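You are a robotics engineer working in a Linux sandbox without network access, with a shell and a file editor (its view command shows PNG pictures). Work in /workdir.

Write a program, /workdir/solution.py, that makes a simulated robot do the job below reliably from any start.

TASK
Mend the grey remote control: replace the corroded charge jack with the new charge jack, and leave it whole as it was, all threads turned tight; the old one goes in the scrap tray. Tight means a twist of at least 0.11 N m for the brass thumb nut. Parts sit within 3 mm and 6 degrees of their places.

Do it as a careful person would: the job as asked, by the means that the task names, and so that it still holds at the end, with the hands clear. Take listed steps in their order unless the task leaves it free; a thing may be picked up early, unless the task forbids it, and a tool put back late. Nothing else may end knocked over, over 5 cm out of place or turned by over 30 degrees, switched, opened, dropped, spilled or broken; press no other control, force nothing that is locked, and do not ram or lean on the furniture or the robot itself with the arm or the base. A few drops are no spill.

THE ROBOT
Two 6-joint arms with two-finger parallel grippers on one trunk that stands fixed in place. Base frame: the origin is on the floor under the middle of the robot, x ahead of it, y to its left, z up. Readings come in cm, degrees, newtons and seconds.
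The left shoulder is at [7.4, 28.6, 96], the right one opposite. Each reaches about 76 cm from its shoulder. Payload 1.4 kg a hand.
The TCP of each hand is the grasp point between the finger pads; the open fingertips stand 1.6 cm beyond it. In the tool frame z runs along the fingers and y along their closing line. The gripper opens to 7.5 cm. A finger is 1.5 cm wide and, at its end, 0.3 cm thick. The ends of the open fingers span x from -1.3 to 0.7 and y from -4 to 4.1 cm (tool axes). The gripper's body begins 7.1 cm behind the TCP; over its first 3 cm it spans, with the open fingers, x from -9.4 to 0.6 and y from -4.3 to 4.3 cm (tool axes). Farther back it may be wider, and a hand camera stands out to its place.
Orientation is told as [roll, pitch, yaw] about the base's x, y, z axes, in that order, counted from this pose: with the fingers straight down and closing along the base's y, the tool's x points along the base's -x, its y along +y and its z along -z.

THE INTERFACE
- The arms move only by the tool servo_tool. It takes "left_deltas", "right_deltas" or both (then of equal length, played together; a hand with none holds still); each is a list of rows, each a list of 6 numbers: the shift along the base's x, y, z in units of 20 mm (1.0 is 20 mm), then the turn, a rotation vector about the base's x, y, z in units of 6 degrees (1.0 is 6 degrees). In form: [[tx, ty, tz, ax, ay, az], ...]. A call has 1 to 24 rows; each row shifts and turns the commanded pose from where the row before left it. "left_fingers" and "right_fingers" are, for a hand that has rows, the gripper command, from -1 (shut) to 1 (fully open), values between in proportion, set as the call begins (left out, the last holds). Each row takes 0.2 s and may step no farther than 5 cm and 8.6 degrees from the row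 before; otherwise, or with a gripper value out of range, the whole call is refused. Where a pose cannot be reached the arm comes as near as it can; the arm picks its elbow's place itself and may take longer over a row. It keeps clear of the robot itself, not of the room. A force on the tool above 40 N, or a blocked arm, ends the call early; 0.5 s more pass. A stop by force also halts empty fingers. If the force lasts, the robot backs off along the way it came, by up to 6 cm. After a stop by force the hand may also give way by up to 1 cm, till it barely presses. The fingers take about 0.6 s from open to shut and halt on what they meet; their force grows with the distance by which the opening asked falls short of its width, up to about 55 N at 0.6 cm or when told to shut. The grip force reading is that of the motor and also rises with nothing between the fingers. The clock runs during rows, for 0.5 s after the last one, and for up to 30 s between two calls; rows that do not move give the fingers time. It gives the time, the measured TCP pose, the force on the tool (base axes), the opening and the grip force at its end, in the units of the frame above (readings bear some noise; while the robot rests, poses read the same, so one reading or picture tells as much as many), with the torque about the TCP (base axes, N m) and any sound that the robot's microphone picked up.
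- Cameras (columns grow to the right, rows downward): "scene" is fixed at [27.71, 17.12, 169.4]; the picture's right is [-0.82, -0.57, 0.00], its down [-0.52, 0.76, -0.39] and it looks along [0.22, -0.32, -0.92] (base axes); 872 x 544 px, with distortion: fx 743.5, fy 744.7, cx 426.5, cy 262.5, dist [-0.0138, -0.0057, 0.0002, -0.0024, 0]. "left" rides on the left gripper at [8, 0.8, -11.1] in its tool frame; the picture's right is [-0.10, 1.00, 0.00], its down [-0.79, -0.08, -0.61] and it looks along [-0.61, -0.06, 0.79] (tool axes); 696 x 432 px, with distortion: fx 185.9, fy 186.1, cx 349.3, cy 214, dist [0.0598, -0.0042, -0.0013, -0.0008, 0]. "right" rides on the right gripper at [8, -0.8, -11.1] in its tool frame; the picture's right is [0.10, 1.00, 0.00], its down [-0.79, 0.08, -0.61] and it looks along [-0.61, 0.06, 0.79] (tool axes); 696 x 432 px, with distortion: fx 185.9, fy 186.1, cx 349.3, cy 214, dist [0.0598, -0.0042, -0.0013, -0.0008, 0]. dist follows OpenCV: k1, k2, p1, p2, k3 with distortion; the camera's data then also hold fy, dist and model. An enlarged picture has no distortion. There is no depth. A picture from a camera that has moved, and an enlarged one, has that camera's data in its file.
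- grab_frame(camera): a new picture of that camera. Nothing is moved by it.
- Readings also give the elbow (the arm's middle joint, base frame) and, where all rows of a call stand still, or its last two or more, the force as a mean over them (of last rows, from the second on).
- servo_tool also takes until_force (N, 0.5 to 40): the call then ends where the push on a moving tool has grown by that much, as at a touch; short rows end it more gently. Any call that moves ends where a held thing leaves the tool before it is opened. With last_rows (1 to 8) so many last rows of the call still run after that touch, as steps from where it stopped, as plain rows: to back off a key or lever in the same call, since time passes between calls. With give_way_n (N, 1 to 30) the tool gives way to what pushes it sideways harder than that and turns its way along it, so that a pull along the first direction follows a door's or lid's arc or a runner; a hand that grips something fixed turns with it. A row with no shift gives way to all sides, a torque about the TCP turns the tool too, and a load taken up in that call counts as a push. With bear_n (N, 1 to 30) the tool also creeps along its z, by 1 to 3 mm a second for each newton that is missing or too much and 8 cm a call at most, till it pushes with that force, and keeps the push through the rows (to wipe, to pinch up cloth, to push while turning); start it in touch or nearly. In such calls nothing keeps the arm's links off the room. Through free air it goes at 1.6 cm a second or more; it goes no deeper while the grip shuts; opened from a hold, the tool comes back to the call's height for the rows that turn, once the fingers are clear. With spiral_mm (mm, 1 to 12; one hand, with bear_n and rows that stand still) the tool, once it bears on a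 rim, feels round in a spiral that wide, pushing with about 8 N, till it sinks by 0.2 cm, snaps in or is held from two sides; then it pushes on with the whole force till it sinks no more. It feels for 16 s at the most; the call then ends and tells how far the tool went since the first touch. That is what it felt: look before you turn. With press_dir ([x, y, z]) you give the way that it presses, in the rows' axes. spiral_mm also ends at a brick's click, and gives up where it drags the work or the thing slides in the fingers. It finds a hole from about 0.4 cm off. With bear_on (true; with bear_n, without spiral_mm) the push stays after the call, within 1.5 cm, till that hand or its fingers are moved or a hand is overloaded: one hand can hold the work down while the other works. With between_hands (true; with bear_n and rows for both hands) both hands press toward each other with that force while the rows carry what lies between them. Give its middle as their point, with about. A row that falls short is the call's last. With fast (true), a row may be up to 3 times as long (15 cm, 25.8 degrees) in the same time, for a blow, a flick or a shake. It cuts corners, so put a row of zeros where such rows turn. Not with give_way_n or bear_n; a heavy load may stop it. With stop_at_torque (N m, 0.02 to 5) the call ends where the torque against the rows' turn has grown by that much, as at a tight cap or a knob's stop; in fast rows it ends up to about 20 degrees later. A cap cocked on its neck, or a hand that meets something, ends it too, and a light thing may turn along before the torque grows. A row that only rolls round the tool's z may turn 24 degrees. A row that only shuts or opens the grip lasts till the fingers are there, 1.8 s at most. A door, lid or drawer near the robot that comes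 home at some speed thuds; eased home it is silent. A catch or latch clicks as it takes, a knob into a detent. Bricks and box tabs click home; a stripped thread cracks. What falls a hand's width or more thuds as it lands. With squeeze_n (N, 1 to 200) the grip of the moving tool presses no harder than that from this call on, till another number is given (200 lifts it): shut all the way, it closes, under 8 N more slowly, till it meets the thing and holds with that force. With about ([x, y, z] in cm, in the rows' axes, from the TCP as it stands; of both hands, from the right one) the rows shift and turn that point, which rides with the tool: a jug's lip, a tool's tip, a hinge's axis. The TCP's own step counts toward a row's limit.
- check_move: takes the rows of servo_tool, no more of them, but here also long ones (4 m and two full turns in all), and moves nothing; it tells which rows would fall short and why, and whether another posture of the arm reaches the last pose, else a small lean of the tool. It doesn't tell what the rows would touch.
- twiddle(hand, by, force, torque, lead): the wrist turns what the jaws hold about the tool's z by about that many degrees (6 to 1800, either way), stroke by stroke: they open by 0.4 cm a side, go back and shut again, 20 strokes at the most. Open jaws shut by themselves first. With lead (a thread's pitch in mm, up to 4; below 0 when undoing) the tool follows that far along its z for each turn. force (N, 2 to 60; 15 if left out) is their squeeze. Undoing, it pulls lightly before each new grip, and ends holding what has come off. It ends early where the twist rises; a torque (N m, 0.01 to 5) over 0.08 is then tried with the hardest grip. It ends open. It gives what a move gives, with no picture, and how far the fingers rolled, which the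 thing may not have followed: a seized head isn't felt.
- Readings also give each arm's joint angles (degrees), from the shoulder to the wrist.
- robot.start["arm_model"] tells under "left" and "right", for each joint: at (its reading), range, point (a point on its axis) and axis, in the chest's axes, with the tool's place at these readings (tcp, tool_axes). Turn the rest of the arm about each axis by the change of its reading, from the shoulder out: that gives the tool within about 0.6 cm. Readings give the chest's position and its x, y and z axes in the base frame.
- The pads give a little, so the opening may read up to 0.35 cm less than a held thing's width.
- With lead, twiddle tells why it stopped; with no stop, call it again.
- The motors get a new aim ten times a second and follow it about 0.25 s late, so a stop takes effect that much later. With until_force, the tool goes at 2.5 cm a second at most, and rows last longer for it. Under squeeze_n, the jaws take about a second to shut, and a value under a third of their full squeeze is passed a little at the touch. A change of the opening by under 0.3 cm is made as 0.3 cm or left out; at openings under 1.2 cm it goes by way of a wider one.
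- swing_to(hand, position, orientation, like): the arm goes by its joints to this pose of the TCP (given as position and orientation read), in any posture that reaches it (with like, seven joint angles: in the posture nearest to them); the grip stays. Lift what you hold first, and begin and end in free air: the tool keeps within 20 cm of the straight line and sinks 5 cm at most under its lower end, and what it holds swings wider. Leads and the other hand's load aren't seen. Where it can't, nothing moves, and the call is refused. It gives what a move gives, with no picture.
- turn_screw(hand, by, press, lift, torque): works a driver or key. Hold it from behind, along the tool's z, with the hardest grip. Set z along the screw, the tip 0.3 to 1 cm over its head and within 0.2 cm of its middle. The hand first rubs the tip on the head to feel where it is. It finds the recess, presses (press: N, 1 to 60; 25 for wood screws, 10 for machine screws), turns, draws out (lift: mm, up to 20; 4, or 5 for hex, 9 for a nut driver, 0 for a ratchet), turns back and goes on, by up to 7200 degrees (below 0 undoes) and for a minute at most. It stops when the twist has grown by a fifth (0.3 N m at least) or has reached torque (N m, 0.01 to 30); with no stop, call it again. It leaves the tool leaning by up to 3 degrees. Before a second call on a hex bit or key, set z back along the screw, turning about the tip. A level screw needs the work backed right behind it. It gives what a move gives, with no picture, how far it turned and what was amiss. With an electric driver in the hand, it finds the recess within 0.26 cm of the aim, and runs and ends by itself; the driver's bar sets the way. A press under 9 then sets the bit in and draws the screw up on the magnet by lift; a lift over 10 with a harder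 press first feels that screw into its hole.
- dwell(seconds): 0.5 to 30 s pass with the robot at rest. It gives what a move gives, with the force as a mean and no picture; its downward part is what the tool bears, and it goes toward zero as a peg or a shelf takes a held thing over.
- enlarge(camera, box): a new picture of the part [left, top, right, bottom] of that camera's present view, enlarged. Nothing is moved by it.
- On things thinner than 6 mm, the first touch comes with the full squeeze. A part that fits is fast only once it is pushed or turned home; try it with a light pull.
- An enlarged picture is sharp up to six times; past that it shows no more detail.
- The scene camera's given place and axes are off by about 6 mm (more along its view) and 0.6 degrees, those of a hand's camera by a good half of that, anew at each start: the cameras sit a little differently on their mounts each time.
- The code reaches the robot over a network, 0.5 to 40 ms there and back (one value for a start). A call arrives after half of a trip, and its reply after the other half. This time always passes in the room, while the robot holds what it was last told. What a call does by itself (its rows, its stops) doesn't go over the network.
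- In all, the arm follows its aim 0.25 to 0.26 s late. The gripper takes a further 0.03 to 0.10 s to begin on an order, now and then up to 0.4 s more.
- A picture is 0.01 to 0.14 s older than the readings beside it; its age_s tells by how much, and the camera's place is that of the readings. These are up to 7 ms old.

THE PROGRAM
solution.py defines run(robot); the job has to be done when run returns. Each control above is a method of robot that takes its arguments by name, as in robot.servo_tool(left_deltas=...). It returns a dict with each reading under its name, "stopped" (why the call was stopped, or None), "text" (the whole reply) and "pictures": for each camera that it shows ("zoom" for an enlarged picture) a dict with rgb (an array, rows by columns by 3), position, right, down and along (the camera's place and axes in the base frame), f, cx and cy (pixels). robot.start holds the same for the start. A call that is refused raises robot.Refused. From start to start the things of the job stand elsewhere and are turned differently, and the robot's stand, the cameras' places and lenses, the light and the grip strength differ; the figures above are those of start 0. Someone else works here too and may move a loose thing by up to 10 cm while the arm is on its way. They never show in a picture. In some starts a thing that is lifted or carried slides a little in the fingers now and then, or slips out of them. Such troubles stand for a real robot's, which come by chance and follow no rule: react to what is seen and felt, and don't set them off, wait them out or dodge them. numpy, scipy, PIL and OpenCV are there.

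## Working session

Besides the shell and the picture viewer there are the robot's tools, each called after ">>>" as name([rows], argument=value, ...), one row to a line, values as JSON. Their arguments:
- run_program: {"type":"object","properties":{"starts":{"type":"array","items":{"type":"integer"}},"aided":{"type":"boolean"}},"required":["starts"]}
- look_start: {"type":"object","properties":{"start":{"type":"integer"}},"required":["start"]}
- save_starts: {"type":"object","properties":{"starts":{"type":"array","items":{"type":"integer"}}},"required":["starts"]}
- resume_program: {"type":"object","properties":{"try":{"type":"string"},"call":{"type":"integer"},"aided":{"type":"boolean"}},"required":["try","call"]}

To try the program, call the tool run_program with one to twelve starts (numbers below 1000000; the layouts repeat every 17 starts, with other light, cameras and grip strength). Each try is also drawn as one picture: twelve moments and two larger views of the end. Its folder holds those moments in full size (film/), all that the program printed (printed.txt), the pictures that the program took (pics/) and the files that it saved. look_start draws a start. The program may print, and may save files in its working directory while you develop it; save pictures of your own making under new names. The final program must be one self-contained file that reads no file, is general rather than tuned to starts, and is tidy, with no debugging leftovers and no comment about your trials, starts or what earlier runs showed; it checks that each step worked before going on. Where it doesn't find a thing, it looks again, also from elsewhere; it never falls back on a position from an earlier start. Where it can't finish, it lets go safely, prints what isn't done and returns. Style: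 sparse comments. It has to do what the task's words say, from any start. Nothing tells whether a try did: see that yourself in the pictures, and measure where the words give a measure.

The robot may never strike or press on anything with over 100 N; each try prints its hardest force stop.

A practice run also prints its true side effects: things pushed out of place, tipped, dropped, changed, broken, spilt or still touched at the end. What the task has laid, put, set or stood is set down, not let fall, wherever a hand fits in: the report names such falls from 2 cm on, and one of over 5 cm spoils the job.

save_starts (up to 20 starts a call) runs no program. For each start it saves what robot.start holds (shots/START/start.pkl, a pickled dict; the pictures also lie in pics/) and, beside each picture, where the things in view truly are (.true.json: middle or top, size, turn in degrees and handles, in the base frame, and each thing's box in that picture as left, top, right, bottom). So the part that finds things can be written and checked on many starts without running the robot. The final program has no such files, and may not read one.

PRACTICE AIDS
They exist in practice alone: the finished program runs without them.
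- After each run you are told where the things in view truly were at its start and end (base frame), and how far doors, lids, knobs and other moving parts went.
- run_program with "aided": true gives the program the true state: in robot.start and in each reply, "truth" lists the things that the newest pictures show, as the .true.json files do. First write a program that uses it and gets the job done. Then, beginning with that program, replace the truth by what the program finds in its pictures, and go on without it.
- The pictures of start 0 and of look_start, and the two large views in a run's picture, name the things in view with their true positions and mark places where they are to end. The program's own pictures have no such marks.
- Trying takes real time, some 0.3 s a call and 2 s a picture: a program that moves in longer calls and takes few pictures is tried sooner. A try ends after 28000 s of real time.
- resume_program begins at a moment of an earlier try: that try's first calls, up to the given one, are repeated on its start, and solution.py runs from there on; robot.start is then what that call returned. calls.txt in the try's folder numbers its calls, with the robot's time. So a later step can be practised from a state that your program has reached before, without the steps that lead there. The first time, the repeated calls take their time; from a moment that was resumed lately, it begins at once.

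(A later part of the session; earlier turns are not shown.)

```bash
cd /workdir && ls && ls runs | tail -5 && wc -l src/*.py dev/*.py && cat runs/030_start2/log.txt | cut -c1-220 | head -150
```

```text
dev
mont.py
pics
runs
shots
solution.py
src
src_old
start0
026_start2
027_start2
028_start2
029_start2
030_start2
   86 src/a_geometry.py
  156 src/b_models.py
  167 src/c_vision.py
  360 src/d_arm.py
  253 src/e_bench.py
  312 src/f_job.py
   11 dev/an1.py
   16 dev/an2.py
   60 dev/base.py
   35 dev/collect1.py
   20 dev/collect2.py
   87 dev/devtools.py
   79 dev/eba.py
    8 dev/ed.py
   18 dev/fing.py
   23 dev/fing2.py
   21 dev/fit1.py
   17 dev/fit2.py
   32 dev/kcal.py
   13 dev/lagdata.py
    3 dev/lib.py
   38 dev/mfit.py
   36 dev/ortho.py
   10 dev/plot.py
   62 dev/sfm.py
   18 dev/show.py
   12 dev/showkept.py
 1953 total
===== 6 put the battery pack back 341
341 r choose 0.00 3.93 [8.11 -17.35 2.64 0.28 -10.80 89.95]
343 l travel [-0.01 0.06 -0.31 -0.39 0.71 -0.08]
345 r travel [0.16 0.07 0.22 -0.17 -0.16 0.20]
346 r sight battery pack [8.10 -16.97 -0.12 -0.08 0.29 0.07] 0.88 1.00 T(7.63 -16.96 -0.00 y-1 t0)
347 r go [0.13 0.03 0.07 0.05 -0.35 0.02]
348 r sight battery pack [8.10 -16.88 -0.16 0.17 0.27 0.27] 0.92 1.00 T(7.63 -16.96 -0.00 y-1 t0)
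349 r go [0.16 0.01 0.10 -0.09 -0.26 0.03]
350 r sight battery pack [8.09 -16.83 -0.21 0.34 0.23 0.24] 0.92 1.00 T(7.63 -16.96 -0.00 y-1 t0)
351 r nudge [0.06 -0.00 0.04 0.09 -0.01 -0.04] [0.00 0.00 0.00 -0.36 0.00 0.00] [0.09 -0.05 0.08 -0.32 0.07 0.05]
352 r grip 2.81 35.70
353 r go [0.29 0.06 0.59 0.17 -0.69 -0.04]
354 r load [-0.03 -0.00 -0.02 0.08 0.12 -0.04] 0.94 101 [7.80 -16.88 0.71 0.14 0.74 0.32] T(7.33 -16.96 0.90 y-1 t0)
356 r travel [0.02 -0.04 -0.23 -0.07 0.10 0.12]
357 r fix [-0.13 -0.06 -0.12 0.04 -0.38 -0.57] 0.87 262
358 r load [-0.01 -0.00 0.00 -0.01 0.23 -0.04] 0.93 100 [-0.07 8.21 8.48 -0.54 0.05 -0.63] T(-0.03 8.18 8.60 y-1 t1)
359 r go [0.05 0.06 0.04 -0.05 -0.06 -0.07]
360 r fix [0.04 0.00 -0.02 -0.02 0.06 -0.09] 0.90 283
361 r nudge [-0.02 -0.02 -0.22 -0.32 -0.24 0.09] [0.00 0.28 0.00 0.00 -0.13 -0.17] [-0.05 -0.01 0.05 -0.07 -0.28 0.04]
362 r nudge [0.01 0.10 0.06 -0.02 -0.45 0.07] [0.00 0.27 0.00 0.00 0.00 -0.24] [-0.06 0.29 0.13 -0.06 0.04 -0.08]
363 r nudge [0.03 0.07 0.06 -0.02 -0.45 0.07] [0.00 0.00 0.00 -0.17 -0.15 0.00] [0.04 0.02 -0.04 0.01 0.00 0.04]
364 r fix [0.04 -0.02 -0.01 0.01 -0.07 0.16] 0.89 276
365 r drive [-0.50 0.15 -0.13 -0.21 0.65 0.31] (0, 1.5, 0) [-2.90 -5.70 -1.40] 2.81 
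366 r fix [-0.17 0.14 0.07 -0.08 -0.00 -0.14] 0.83 233
366 r wall [-0.39 8.47 5.76 -4.21 0.59 0.16] T(-0.32 8.58 5.90 y-0 t4)
367 r drive [-0.14 -0.07 0.48 -0.07 0.14 0.13] (0.0, 0.7, -3) [4.10 1.80 3.80] 2.81 
368 r fix [0.17 -0.19 0.01 0.06 -0.07 0.23] 0.83 239
368 r bay [-0.34 8.49 5.62 -0.14 0.15 0.37] T(-0.40 8.37 5.70 y1 t0)
369 r drive [0.04 0.00 0.04 -0.14 0.25 0.09] (1.2, 0.7, -3) [-4.10 -3.30 1.20] 2.81 
370 r fix [0.03 -0.11 0.05 0.12 0.19 0.17] 0.82 235
370 r bay [0.06 8.43 5.20 0.05 0.34 0.28] T(0.00 8.37 5.30 y1 t1)
371 r drive [-0.11 0.15 0.15 0.05 0.24 0.16] (0, 0, 0) [-0.40 2.30 8.20] 2.81 
373 r grip 3.92 0.00
374 r go [0.11 0.09 0.70 0.58 -0.61 -0.01]
375 r fix [-0.12 0.15 -0.11 -0.13 -0.11 -0.09] 0.84 268
376 r sight battery pack [0.02 8.26 4.94 0.00 0.08 0.07] 0.87 1.00 T(0.00 8.27 4.90 y-0 t0)
===== 7 put the pack clamp back 376
376 r choose 0.00 3.11 [0.76 -17.41 1.75 0.09 -10.77 89.51]
378 r travel [0.18 -0.01 0.45 -0.01 -0.64 -0.19]
379 r sight pack clamp [0.53 -18.15 -0.26 -0.32 0.14 -0.85] 0.97 1.00 T(0.50 -18.03 0.02 y-0 t0)
380 r go [0.17 -0.00 0.21 -0.10 -0.40 -0.13]
381 r sight pack clamp [0.53 -18.11 -0.30 -0.07 0.15 -0.85] 0.98 1.00 T(0.50 -18.03 0.02 y-0 t0)
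382 r go [0.04 -0.07 0.31 0.05 -0.38 -0.23]
383 r nudge [0.00 -0.12 0.17 0.16 -0.19 -0.39] [0.00 -0.56 0.00 0.37 0.23 0.00] [0.15 -0.24 -0.01 0.09 0.15 -0.01]
384 r nudge [-0.01 -0.03 0.17 0.46 -0.11 -0.36] [0.00 -0.31 0.00 0.29 0.33 0.00] [0.02 -0.01 0.04 -0.04 0.32 0.04]
385 r nudge [-0.11 -0.06 -0.07 0.38 0.19 -0.40] [0.00 -0.32 0.00 0.28 0.06 0.00] [0.01 -0.44 -0.02 0.16 -0.01 -0.03]
386 r sight pack clamp [0.49 -17.95 -0.34 0.04 -0.02 -0.57] 0.94 1.00 T(0.50 -18.03 0.02 y-0 t0)
387 r nudge [0.09 -0.05 -0.12 -0.73 -0.72 -0.23] [-0.51 0.00 0.00 0.31 -1.32 -0.39] [-0.42 -0.04 -0.02 0.56 -1.38 -0.48]
388 r nudge [-0.09 0.01 0.08 -0.42 -0.44 -0.26] [0.00 0.22 0.00 -0.35 0.23 0.00] [0.04 0.44 -0.12 -0.51 0.37 -0.00]
389 r grip 1.70 32.40
390 r go [0.12 -0.03 0.04 0.09 -0.10 -0.02]
391 r load [0.05 0.00 -0.02 -0.00 -0.10 0.23] 0.93 89 [0.45 -18.02 1.12 0.15 0.56 -0.62] T(0.50 -18.03 1.42 y-0 t0)
393 r travel [0.07 0.08 0.03 0.08 -0.18 0.12]
394 r fix [0.09 -0.10 0.04 -0.15 0.19 -0.00] 0.84 338
395 r load [0.05 -0.00 -0.07 0.02 0.56 0.05] 0.90 86 [-0.17 -0.05 9.90 -0.44 0.02 -0.20] T(-0.10 -0.13 9.92 y-0 t1)
396 r go [0.03 -0.01 0.05 0.15 -0.20 -0.05]
397 r fix [0.05 -0.03 0.03 -0.00 -0.13 0.05] 0.82 324
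398 r go [0.00 -0.04 -0.03 -0.21 0.22 0.08]
399 r fix [-0.04 0.02 0.00 0.01 -0.00 0.00] 0.78 302
399 r onstud [0.03 0.01 7.67 0.20 -0.21 -0.08] T(0.00 -0.13 7.72 y-0 t0)
400 r drive [-0.15 0.03 -0.36 -0.18 0.19 0.10] (0, 0, -1) [0.50 0.30 1.70] 1.70 
401 r fix [-0.03 0.11 0.09 0.01 0.09 -0.18] 0.76 283
401 r onpin [-0.05 -0.02 6.72 -0.10 0.23 -0.07] T(0.00 -0.13 6.83 y-0 t0)
402 r drive [-0.09 0.10 0.10 -0.00 0.03 0.09] (0, 0, -2) [-0.70 -1.00 12.70] 1.70 
404 r grip 2.81 0.20
405 r go [0.04 0.09 0.20 0.39 -0.40 0.02]
406 r fix [-0.07 -0.04 -0.10 -0.00 -0.03 -0.02] 0.79 303
407 r sight pack clamp [-0.02 0.08 6.18 0.25 -0.10 0.10] 0.90 1.00 T(0.00 -0.13 6.33 y-0 t0)
===== 8 screw the thumb nut tight 407
407 r choose 0.00 5.28 [-5.12 -16.21 1.84 0.11 -10.98 89.89]
409 r travel [0.11 -0.05 0.27 0.02 -0.36 0.10]
410 r sight thumb nut [-5.13 -15.90 0.40 -0.02 0.11 -0.09] 0.00 1.00 T(-1.00 -11.73 0.00 y40 t0)
TROUBLE the thumb nut has moved
414 r travel [0.25 0.15 -0.01 0.29 -0.01 -0.40]
415 r fix [-0.09 -0.14 0.09 0.59 0.12 0.20] 0.80 367
417 r sight thumb nut [-1.09 -11.62 0.15 0.22 0.26 0.00] 0.61 1.00 T(-1.00 -11.73 0.00 y40 t0)
418 r sight thumb nut [0.78 18.95 -0.11 -0.01 -0.03 -0.00] 0.30 0.46 T(-1.00 -11.73 0.00 y40 t0)
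419 r travel [0.08 0.06 -0.10 0.22 -0.06 0.23]
420 r fix [0.07 0.09 -0.07 -0.23 -0.02 -0.18] 0.80 332
422 r sight thumb nut [-1.09 -11.63 0.14 0.04 0.13 0.00] 0.77 1.00 T(-1.00 -11.73 0.00 y40 t0)
422 r choose 0.00 1.95 [-1.09 -11.94 2.17 0.13 -11.04 89.98]
424 r travel [0.09 -0.06 0.20 -0.15 -0.27 -0.21]
425 r sight thumb nut [-1.11 -11.71 -0.11 0.03 0.30 0.00] 0.84 1.00 T(-1.00 -11.73 0.00 y40 t0)
426 r go [0.05 0.04 0.01 -0.06 -0.30 0.06]
427 r sight thumb nut [-1.09 -11.78 -0.09 0.05 0.37 0.00] 0.88 1.00 T(-1.00 -11.73 0.00 y40 t0)
428 r go [0.03 -0.00 -0.04 -0.03 -0.13 -0.12]
429 r sight thumb nut [-1.08 -11.81 -0.09 0.04 0.42 0.00] 0.79 1.00 T(-1.00 -11.73 0.00 y40 t0)
430 r grip 1.66 32.60
431 r go [-0.13 -0.06 -0.27 -0.00 0.00 0.00]
432 r load [-0.09 0.00 0.09 -0.03 0.01 0.01] 0.94 31 [-0.99 -11.64 1.61 0.04 0.43 0.10] T(-0.90 -11.73 1.80 y40 t0)
434 r travel [0.06 0.06 -0.14 -0.02 -0.17 -0.20]
435 r fix [0.04 -0.02 0.01 -0.31 -0.30 -0.02] 0.84 328
436 r load [-0.12 0.01 0.23 -0.01 0.06 0.01] 0.54 19 [-0.22 0.04 9.75 0.02 -0.28 0.11] T(0.00 -0.13 10.00 y89 t1)
437 r go [0.01 0.10 -0.05 -0.13 0.03 0.15]
438 r fix [0.03 0.03 0.00 -0.01 0.01 0.13] 0.80 315
439 r nudge [0.01 0.06 -0.04 -0.22 -0.03 0.02] [0.00 0.25 0.00 -0.20 -0.09 0.00] [-0.05 0.09 0.15 -0.20 -0.09 -0.06]
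440 r nudge [0.03 0.01 -0.05 -0.28 -0.10 -0.28] [0.00 0.00 0.00 0.00 -0.08 -0.46] [0.03 0.07 -0.13 0.14 -0.08 -0.29]
441 r fix [0.02 -0.02 0.01 0.05 0.01 -0.04] 0.80 310
442 r go [0.09 -0.06 -0.06 0.03 -0.27 -0.11]
443 r fix [-0.08 0.00 0.03 0.02 0.13 -0.10] 0.78 297
443 r onstud [-0.04 0.01 7.73 0.02 0.40 0.01] T(0.00 -0.03 7.80 y89 t0)
446 r grip 2.77 0.10
448 r fix [0.01 0.02 -0.02 -0.02 -0.10 -0.01] 0.78 302
449 r grip 1.70 13.20
450 r done T(0.00 -0.03 7.70 y111 t0)
452 r grip 2.81 0.00
454 r fix [0.02 0.01 0.02 -0.00 0.02 -0.01] 0.78 304
455 r nudge [0.06 0.08 -0.14 0.38 -0.31 0.06] [0.00 0.22 0.00 0.37 0.00 0.20] [-0.04 0.07 -0.07 0.75 0.01 0.19]
456 r nudge [0.05 0.05 -0.06 0.38 -0.31 0.06] [0.00 0.20 0.00 -0.31 -0.08 0.00] [0.03 0.11 0.01 -0.13 -0.00 0.03]
457 r grip 1.66 15.00
458 r done T(0.00 -0.03 7.70 y-53 t0)
460 r grip 2.74 0.10
462 r fix [-0.05 -0.02 -0.00 -0.01 0.02 -0.03] 0.78 300
463 r grip 1.66 13.80
464 r done T(0.00 -0.03 7.60 y136 t0)
466 r grip 2.77 0.00
468 r fix [-0.03 0.01 0.00 -0.02 -0.02 0.02] 0.77 293
469 r grip 1.74 9.10
470 r done T(0.00 -0.03 7.60 y-33 t0)
472 r grip 2.85 0.10
474 r fix [-0.03 -0.02 0.00 0.02 -0.01 -0.05] 0.78 300
475 r nudge [-0.03 -0.03 0.00 -0.19 -0.20 0.41] [0.00 0.00 0.00 0.00 -0.19 0.67] [-0.10 -0.06 0.08 -0.04 -0.42 0.37]
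476 r grip 1.70 14.40
477 r done T(0.00 -0.03 7.50 y160 t0)
479 r grip 2.77 0.10
481 r fix [0.08 0.01 -0.02 0.14 -0.00 0.10] 0.79 301
482 r grip 1.63 15.10
483 r done T(0.00 -0.03 7.50 y-8 t0)
485 r grip 2.74 0.10
487 r fix [-0.06 -0.01 0.00 -0.07 -0.06 -0.13] 0.78 302
488 r nudge [-0.01 0.04 -0.04 0.05 -0.19 0.41] [0.00 0.00 0.00 0.00 -0.46 0.42] [0.01 -0.01 0.03 0.00 -0.33 0.58]
489 r grip 1.66 13.60
491 r grip 1.63 56.40
492 r twist 3 [0.05 0.13 0.05] -0.10 
493 r twist 6 [-0.05 0.15 0.05] 0.03 
494 r twist 9 [-0.02 0.21 0.03] -0.23 
494 r done T(0.00 -0.03 7.50 y172 t0)
496 r grip 2.74 0.10
498 r fix [0.07 0.02 -0.01 -0.03 -0.01 0.18] 0.78 295
499 r nudge [0.14 0.03 -0.01 0.08 0.07 -0.14] [0.00 0.00 0.00 -0.29 0.16 0.00] [0.06 -0.01 -0.01 0.01 0.10 -0.04]
500 r nudge [0.10 -0.03 0.01 -0.06 0.20 -0.19] [0.00 0.00 0.00 -0.29 0.17 0.00] [0.02 -0.02 0.06 -0.23 -0.03 -0.04]
501 r grip 1.70 8.90
503 r grip 1.63 52.10
504 r twist 3 [0.02 0.10 0.06] -0.03 
505 r twist 6 [-0.03 0.15 0.05] 0.07 
506 r twist 9 [-0.01 0.18 0.06] -0.08 
506 r done T(0.00 -0.03 7.40 y-9 t0)
508 r grip 2.74 0.00
510 r fix [-0.02 -0.02 0.01 0.04 0.02 -0.11] 0.78 297
511 r grip 1.70 10.30
```

```bash
cd /workdir && cat src/a_geometry.py src/b_models.py
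```

```text
"""Replace the charge jack of the grey remote control.

Lengths are in cm. The work frame has its origin on the mat under the clamp's stud, with y
along the battery pack and z up. The arms' readings are too coarse for the fits, so each hand
camera finds its own pose from the remote's edges and the hands are steered by that.
"""
import itertools

import cv2
import numpy as np
from scipy.ndimage import gaussian_filter1d
from scipy.spatial.transform import Rotation
from scipy.special import log_ndtr

DEG = np.pi / 180
FINGERS_DOWN = np.diag([-1.0, 1.0, -1.0, 1.0])
TIPS = np.array([0, 0, 1.6])
inv = np.linalg.inv
norm = np.linalg.norm


class Trouble(Exception):
    pass


# ---------------------------------------------------------------- poses

def pose(shift=(0, 0, 0), turn=(0, 0, 0)):
    T = np.eye(4)
    T[:3, :3] = cv2.Rodrigues(np.array(turn, float))[0]
    T[:3, 3] = shift
    return T


def frame(place, axes):
    return pose(place, Rotation.from_matrix(np.transpose(axes)).as_rotvec())


def turn_of(T):
    return Rotation.from_matrix(T[:3, :3]).as_rotvec()


def flat(x, y, z=0.0, yaw=0.0):
    return pose((x, y, z), (0, 0, yaw * DEG))


def yaw_of(T):
    return np.arctan2(-T[0, 1], T[1, 1]) / DEG


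def hand_at(x, y, z, yaw, pitch=0.0):
    """Tool pose with the fingertips at x, y, z; pitch below 0 leans the wrist toward the camera."""
    return flat(x, y, z, yaw) @ pose(turn=(0, pitch * DEG, 0)) @ FINGERS_DOWN @ pose(-TIPS)


def raised(T, height):
    return pose((0, 0, height)) @ T


def turned(T, turn, about):
    return pose(about, turn) @ pose(-np.asarray(about)) @ T


def apply(T, points):
    return np.asarray(points, float) @ T[:3, :3].T + T[:3, 3]


def gap(T, goal):
    """Shift and turn that take T to goal, in the outer frame's axes."""
    return np.r_[goal[:3, 3] - T[:3, 3], turn_of(goal @ inv(T))]


def advanced(T, step):
    moved = pose(turn=step[3:]) @ T
    moved[:3, 3] = T[:3, 3] + step[:3]
    return moved


def spread(shift, degrees):
    return np.r_[np.ones(3) * shift, np.ones(3) * degrees * DEG]


def corners(low, high):
    return np.array(list(itertools.product(*zip(low, high))), float)


# ---------------------------------------------------------------- shapes
# An edge sample holds: point, tangent, normal of the face it bounds, normal of a neighbouring
# face that must be turned away for it to show, and the colour mix that rises into the face.

LIGHT, DARK, GREEN = (0.33, 0.34, 0.33), (-0.33, -0.34, -0.33), (-1, 2.2, -1.5)
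WARM, RED, YELLOW, GOLD, WHITE = (1, 0, -0.5), (1, -1, 0), (0.5, 0.5, -1), (1, 0.3, -0.5), (0, 0, 1)
UP, DOWN, ANY = (0, 0, 1), (0, 0, -1), (0, 0, 0)


def line(a, b, colour, face=UP, away=ANY, step=0.15, margin=0.1):
    a, b = np.array(a, float), np.array(b, float)
    length = norm(b - a)
    along = (b - a) / length
    places = np.linspace(margin, length - margin, max(2, int((length - 2 * margin) / step)))
    return np.array([[a + s * along, along, face, away, colour] for s in places])


def patch(x0, x1, y0, y1, z, colour, **spacing):
    ring = [(x0, y0, z), (x1, y0, z), (x1, y1, z), (x0, y1, z)]
    return np.concatenate([line(ring[i - 1], ring[i], colour, **spacing) for i in range(4)])


def prism(ring, z0, z1, colour, **spacing):
    """The outline of an upright convex body."""
    low, high = (np.c_[ring, np.full(len(ring), z)] for z in (z0, z1))
    sides = np.cross(np.roll(low, -1, 0) - low, UP)
    sides /= norm(sides, axis=1, keepdims=True)
    runs = []
    for i in range(len(ring)):
        for a, b, left, right in ((high[i - 1], high[i], UP, sides[i - 1]),
                                  (low[i - 1], low[i], sides[i - 1], DOWN),
                                  (low[i], high[i], sides[i - 1], sides[i])):
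            runs += [line(a, b, colour, left, right, **spacing), line(b, a, colour, right, left, **spacing)]
    return np.concatenate(runs)


def block(low, high, colour, **spacing):
    (x0, y0, z0), (x1, y1, z1) = low, high
    return prism([(x0, y0), (x1, y0), (x1, y1), (x0, y1)], z0, z1, colour, **spacing)


def circle(radius, count):
    angles = np.arange(count) * 2 * np.pi / count
    return radius * np.c_[np.cos(angles), np.sin(angles)]


def disc(x, y, z, radius, colour, count=12):
    return np.array([[(x + radius * c, y + radius * s, z), (-s, c, 0), UP, ANY, colour]
                     for c, s in circle(1, count)])


def carried(T, edges):
    out = edges.copy()
    out[:, :4] = edges[:, :4] @ T[:3, :3].T
    out[:, 0] += T[:3, 3]
    return out


REMOTE_EDGES = np.concatenate([
    patch(-2.37, 12.53, -5.018, 13.369, 6.057, DARK, step=0.3, margin=1.0),
    block((2.31, 1.095, 6.73), (11.65, 7.165, 6.87), WARM, step=0.3, margin=0.05),
    patch(4.082, 6.483, 5.858, 6.765, 6.9, LIGHT),
    patch(4.065, 6.292, 5.262, 5.698, 6.9, LIGHT),
    patch(7.92, 8.477, 8.432, 10.886, 5.47, LIGHT, step=0.2),
    patch(5.139, 5.671, 8.39, 10.743, 5.47, LIGHT, step=0.2),
    patch(7.922, 8.472, -2.639, -0.165, 5.47, LIGHT, step=0.2),
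    patch(5.127, 5.671, -2.691, -0.308, 5.47, LIGHT, step=0.2)])

# One finger's outline as its camera sees it; y is counted from the pad.
FINGER = np.array([(-2.305, 0.025, -0.53), (-0.535, 0, 1.487), (0.503, 0.021, 1.578),
                   (0.6, 0.267, 1.6), (0.608, 0.763, -1.214), (0.65, 1.888, -3.966),
                   (0.7, 3.4, -7.3), (-9.4, 0.1, -7.3)])


def finger_outlines(width):
    return [(FINGER + (0, width / 2, 0)) * (1, side, 1) for side in (1, -1)]


def finger_edges(width):
    plus, minus = finger_outlines(width)
    runs = [*zip(plus[1:6], plus[:5]), *zip(minus[:5], minus[1:6])]
    return np.concatenate([line(a, b, DARK, (0.6, 0, -0.8), step=min(0.12, norm(b - a) / 15),
                                margin=max(0.08, 0.15 * norm(b - a))) for a, b in runs])


def hand_points(width):
    """Points on the outside of the hand and its camera."""
    runs = [(outline[i - 1], outline[i]) for outline in finger_outlines(width) for i in range(len(FINGER))]
    for box in (((-9.4, -4.8, -12), (0.7, 4.8, -7.1)), ((0, -2.5, -14), (10, 2.5, -9.3))):
        runs += [(a, b) for a, b in itertools.combinations(corners(*box), 2) if (a != b).sum() == 1]
    return np.concatenate([np.linspace(a, b, int(norm(b - a) / 0.6) + 2) for a, b in runs])


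def clearance(points, boxes):
    least = np.inf
    for place, low, high in boxes:
        local = apply(inv(place), points)
        outside = np.maximum(np.subtract(low, local), local - high)
        least = min(least, (norm(np.maximum(outside, 0), axis=1) + np.minimum(outside.max(1), 0)).min())
    return least


BENCH_HEIGHT = 75.2
MAT = (-9.4, -26.6), (20.6, 30.9)
REMOTE_BOXES = [(np.eye(4), *box) for box in (
    ((-2.65, -5.3, 0), (12.8, 13.65, 6.1)), ((1.9, -4, 6), (12, 12.3, 7.2)), ((2.3, 1, 7), (11.7, 7.2, 8.2)),
    ((12.8, -4, 1), (14.7, 12.5, 6)), ((-0.3, -0.3, 6), (0.3, 0.3, 8.3)),
    *(((x, y, 0), (x + 3, y + 3, 3.3)) for x in (-3.6, 10.75) for y in (-6.25, 11.6)))]


class Part:
    """A loose thing. Its frame lies on its underside, turned like the work frame when it is seated."""

    def __init__(self, name, box, edges, seat=None, hold=(0, 0.35), yaw=90, weight=0.0, round_=False):
        self.name, self.box, self.edges, self.hold, self.yaw = name, np.array(box), edges, hold, yaw
        self.weight, self.round = weight, round_
        self.size = self.box[1] - self.box[0]
        self.seat = None if seat is None else pose(seat)
        self.pose = None

    def corners(self, margin=0.0):
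        return corners(self.box[0] - margin, self.box[1] + margin)

    def across(self, grip):
        return self.size[0] if self.round else round(abs(grip[:3, 1]) @ self.size, 2)

    def grip(self, pitch=-11, turn=0):
        """The tool's pose in the part's frame."""
        y, z = self.hold
        if self.yaw < 0:  # the fingers must pass the wall behind the jack
            y = min(0, 0.27 + 2.2 * np.tan(pitch * DEG)) * (turn == 0)
        return hand_at(0, y, z + 0.6 * abs(np.sin(pitch * DEG)), self.yaw + turn, pitch)


def make_parts():
    base = block((-0.9, -2.8, 0), (0.9, 2.75, 1), RED, margin=0.3)
    tongue = block((-0.9, 2.35, 1.4), (0.9, 7, 1.75), RED, margin=0.2)
    clamp = [base[base[:, 0, 1] < 1.8], tongue[tongue[:, 0, 1] > 3],
             disc(0, -2, 1, 0.25, (-1, 0, 0)), disc(0, 0, 1, 0.3, (-1, 0, 0))]
    pack = [block((-1.38, -4.95, 0.05), (1.38, 4.95, 2.71), YELLOW, step=0.3, margin=0.5),
            patch(-0.807, 0.807, 0.52, 4.54, 2.81, WHITE, step=0.2)]
    jack_box, jack_seat = ((-0.75, -1.1, 0), (0.75, 1.1, 1.4)), (0, 12.25, 3.3)
    jack = lambda colour, step: block((-0.72, -1.075, 0), (0.72, 1.075, 1.33), colour, step=step, margin=0.2)
    marks = [patch(-0.645, 0.645, 0.63, 0.972, 1.4, LIGHT),
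             *(patch(x - 0.1, x + 0.1, -0.975, -0.315, 1.4, GOLD, margin=0.06) for x in (-0.45, 0, 0.45))]
    return (Part("thumb nut", ((-0.9, -0.9, 0), (0.9, 0.9, 1.4)),
                 prism(circle(0.88, 20), 0.03, 1.37, YELLOW, margin=0.07), (0, 0, 7.3), round_=True),
            Part("pack clamp", ((-0.9, -2.8, 0), (0.9, 7, 1.75)), np.concatenate(clamp), (0, 0, 6.3), (0.8, 0.35)),
            Part("battery pack", ((-1.4, -5, 0), (1.4, 5, 2.8)), np.concatenate(pack), (0, 8.3, 4.9), (-0.1, 1.3),
                 weight=2.0),
            Part("corroded jack", jack_box, jack(GREEN, 0.1), jack_seat, (0, 0.6), -90),
            Part("new jack", jack_box, np.concatenate([jack(DARK, 0.25), *marks]), jack_seat, (0, 0.6), -90),
            Part("scrap tray", ((-3.5, -4.5, 0), (3.5, 4.5, 1.8)),
                 block((-3.45, -4.45, 0.1), (3.45, 4.45, 1.8), WARM, step=0.3, margin=0.9)))
```

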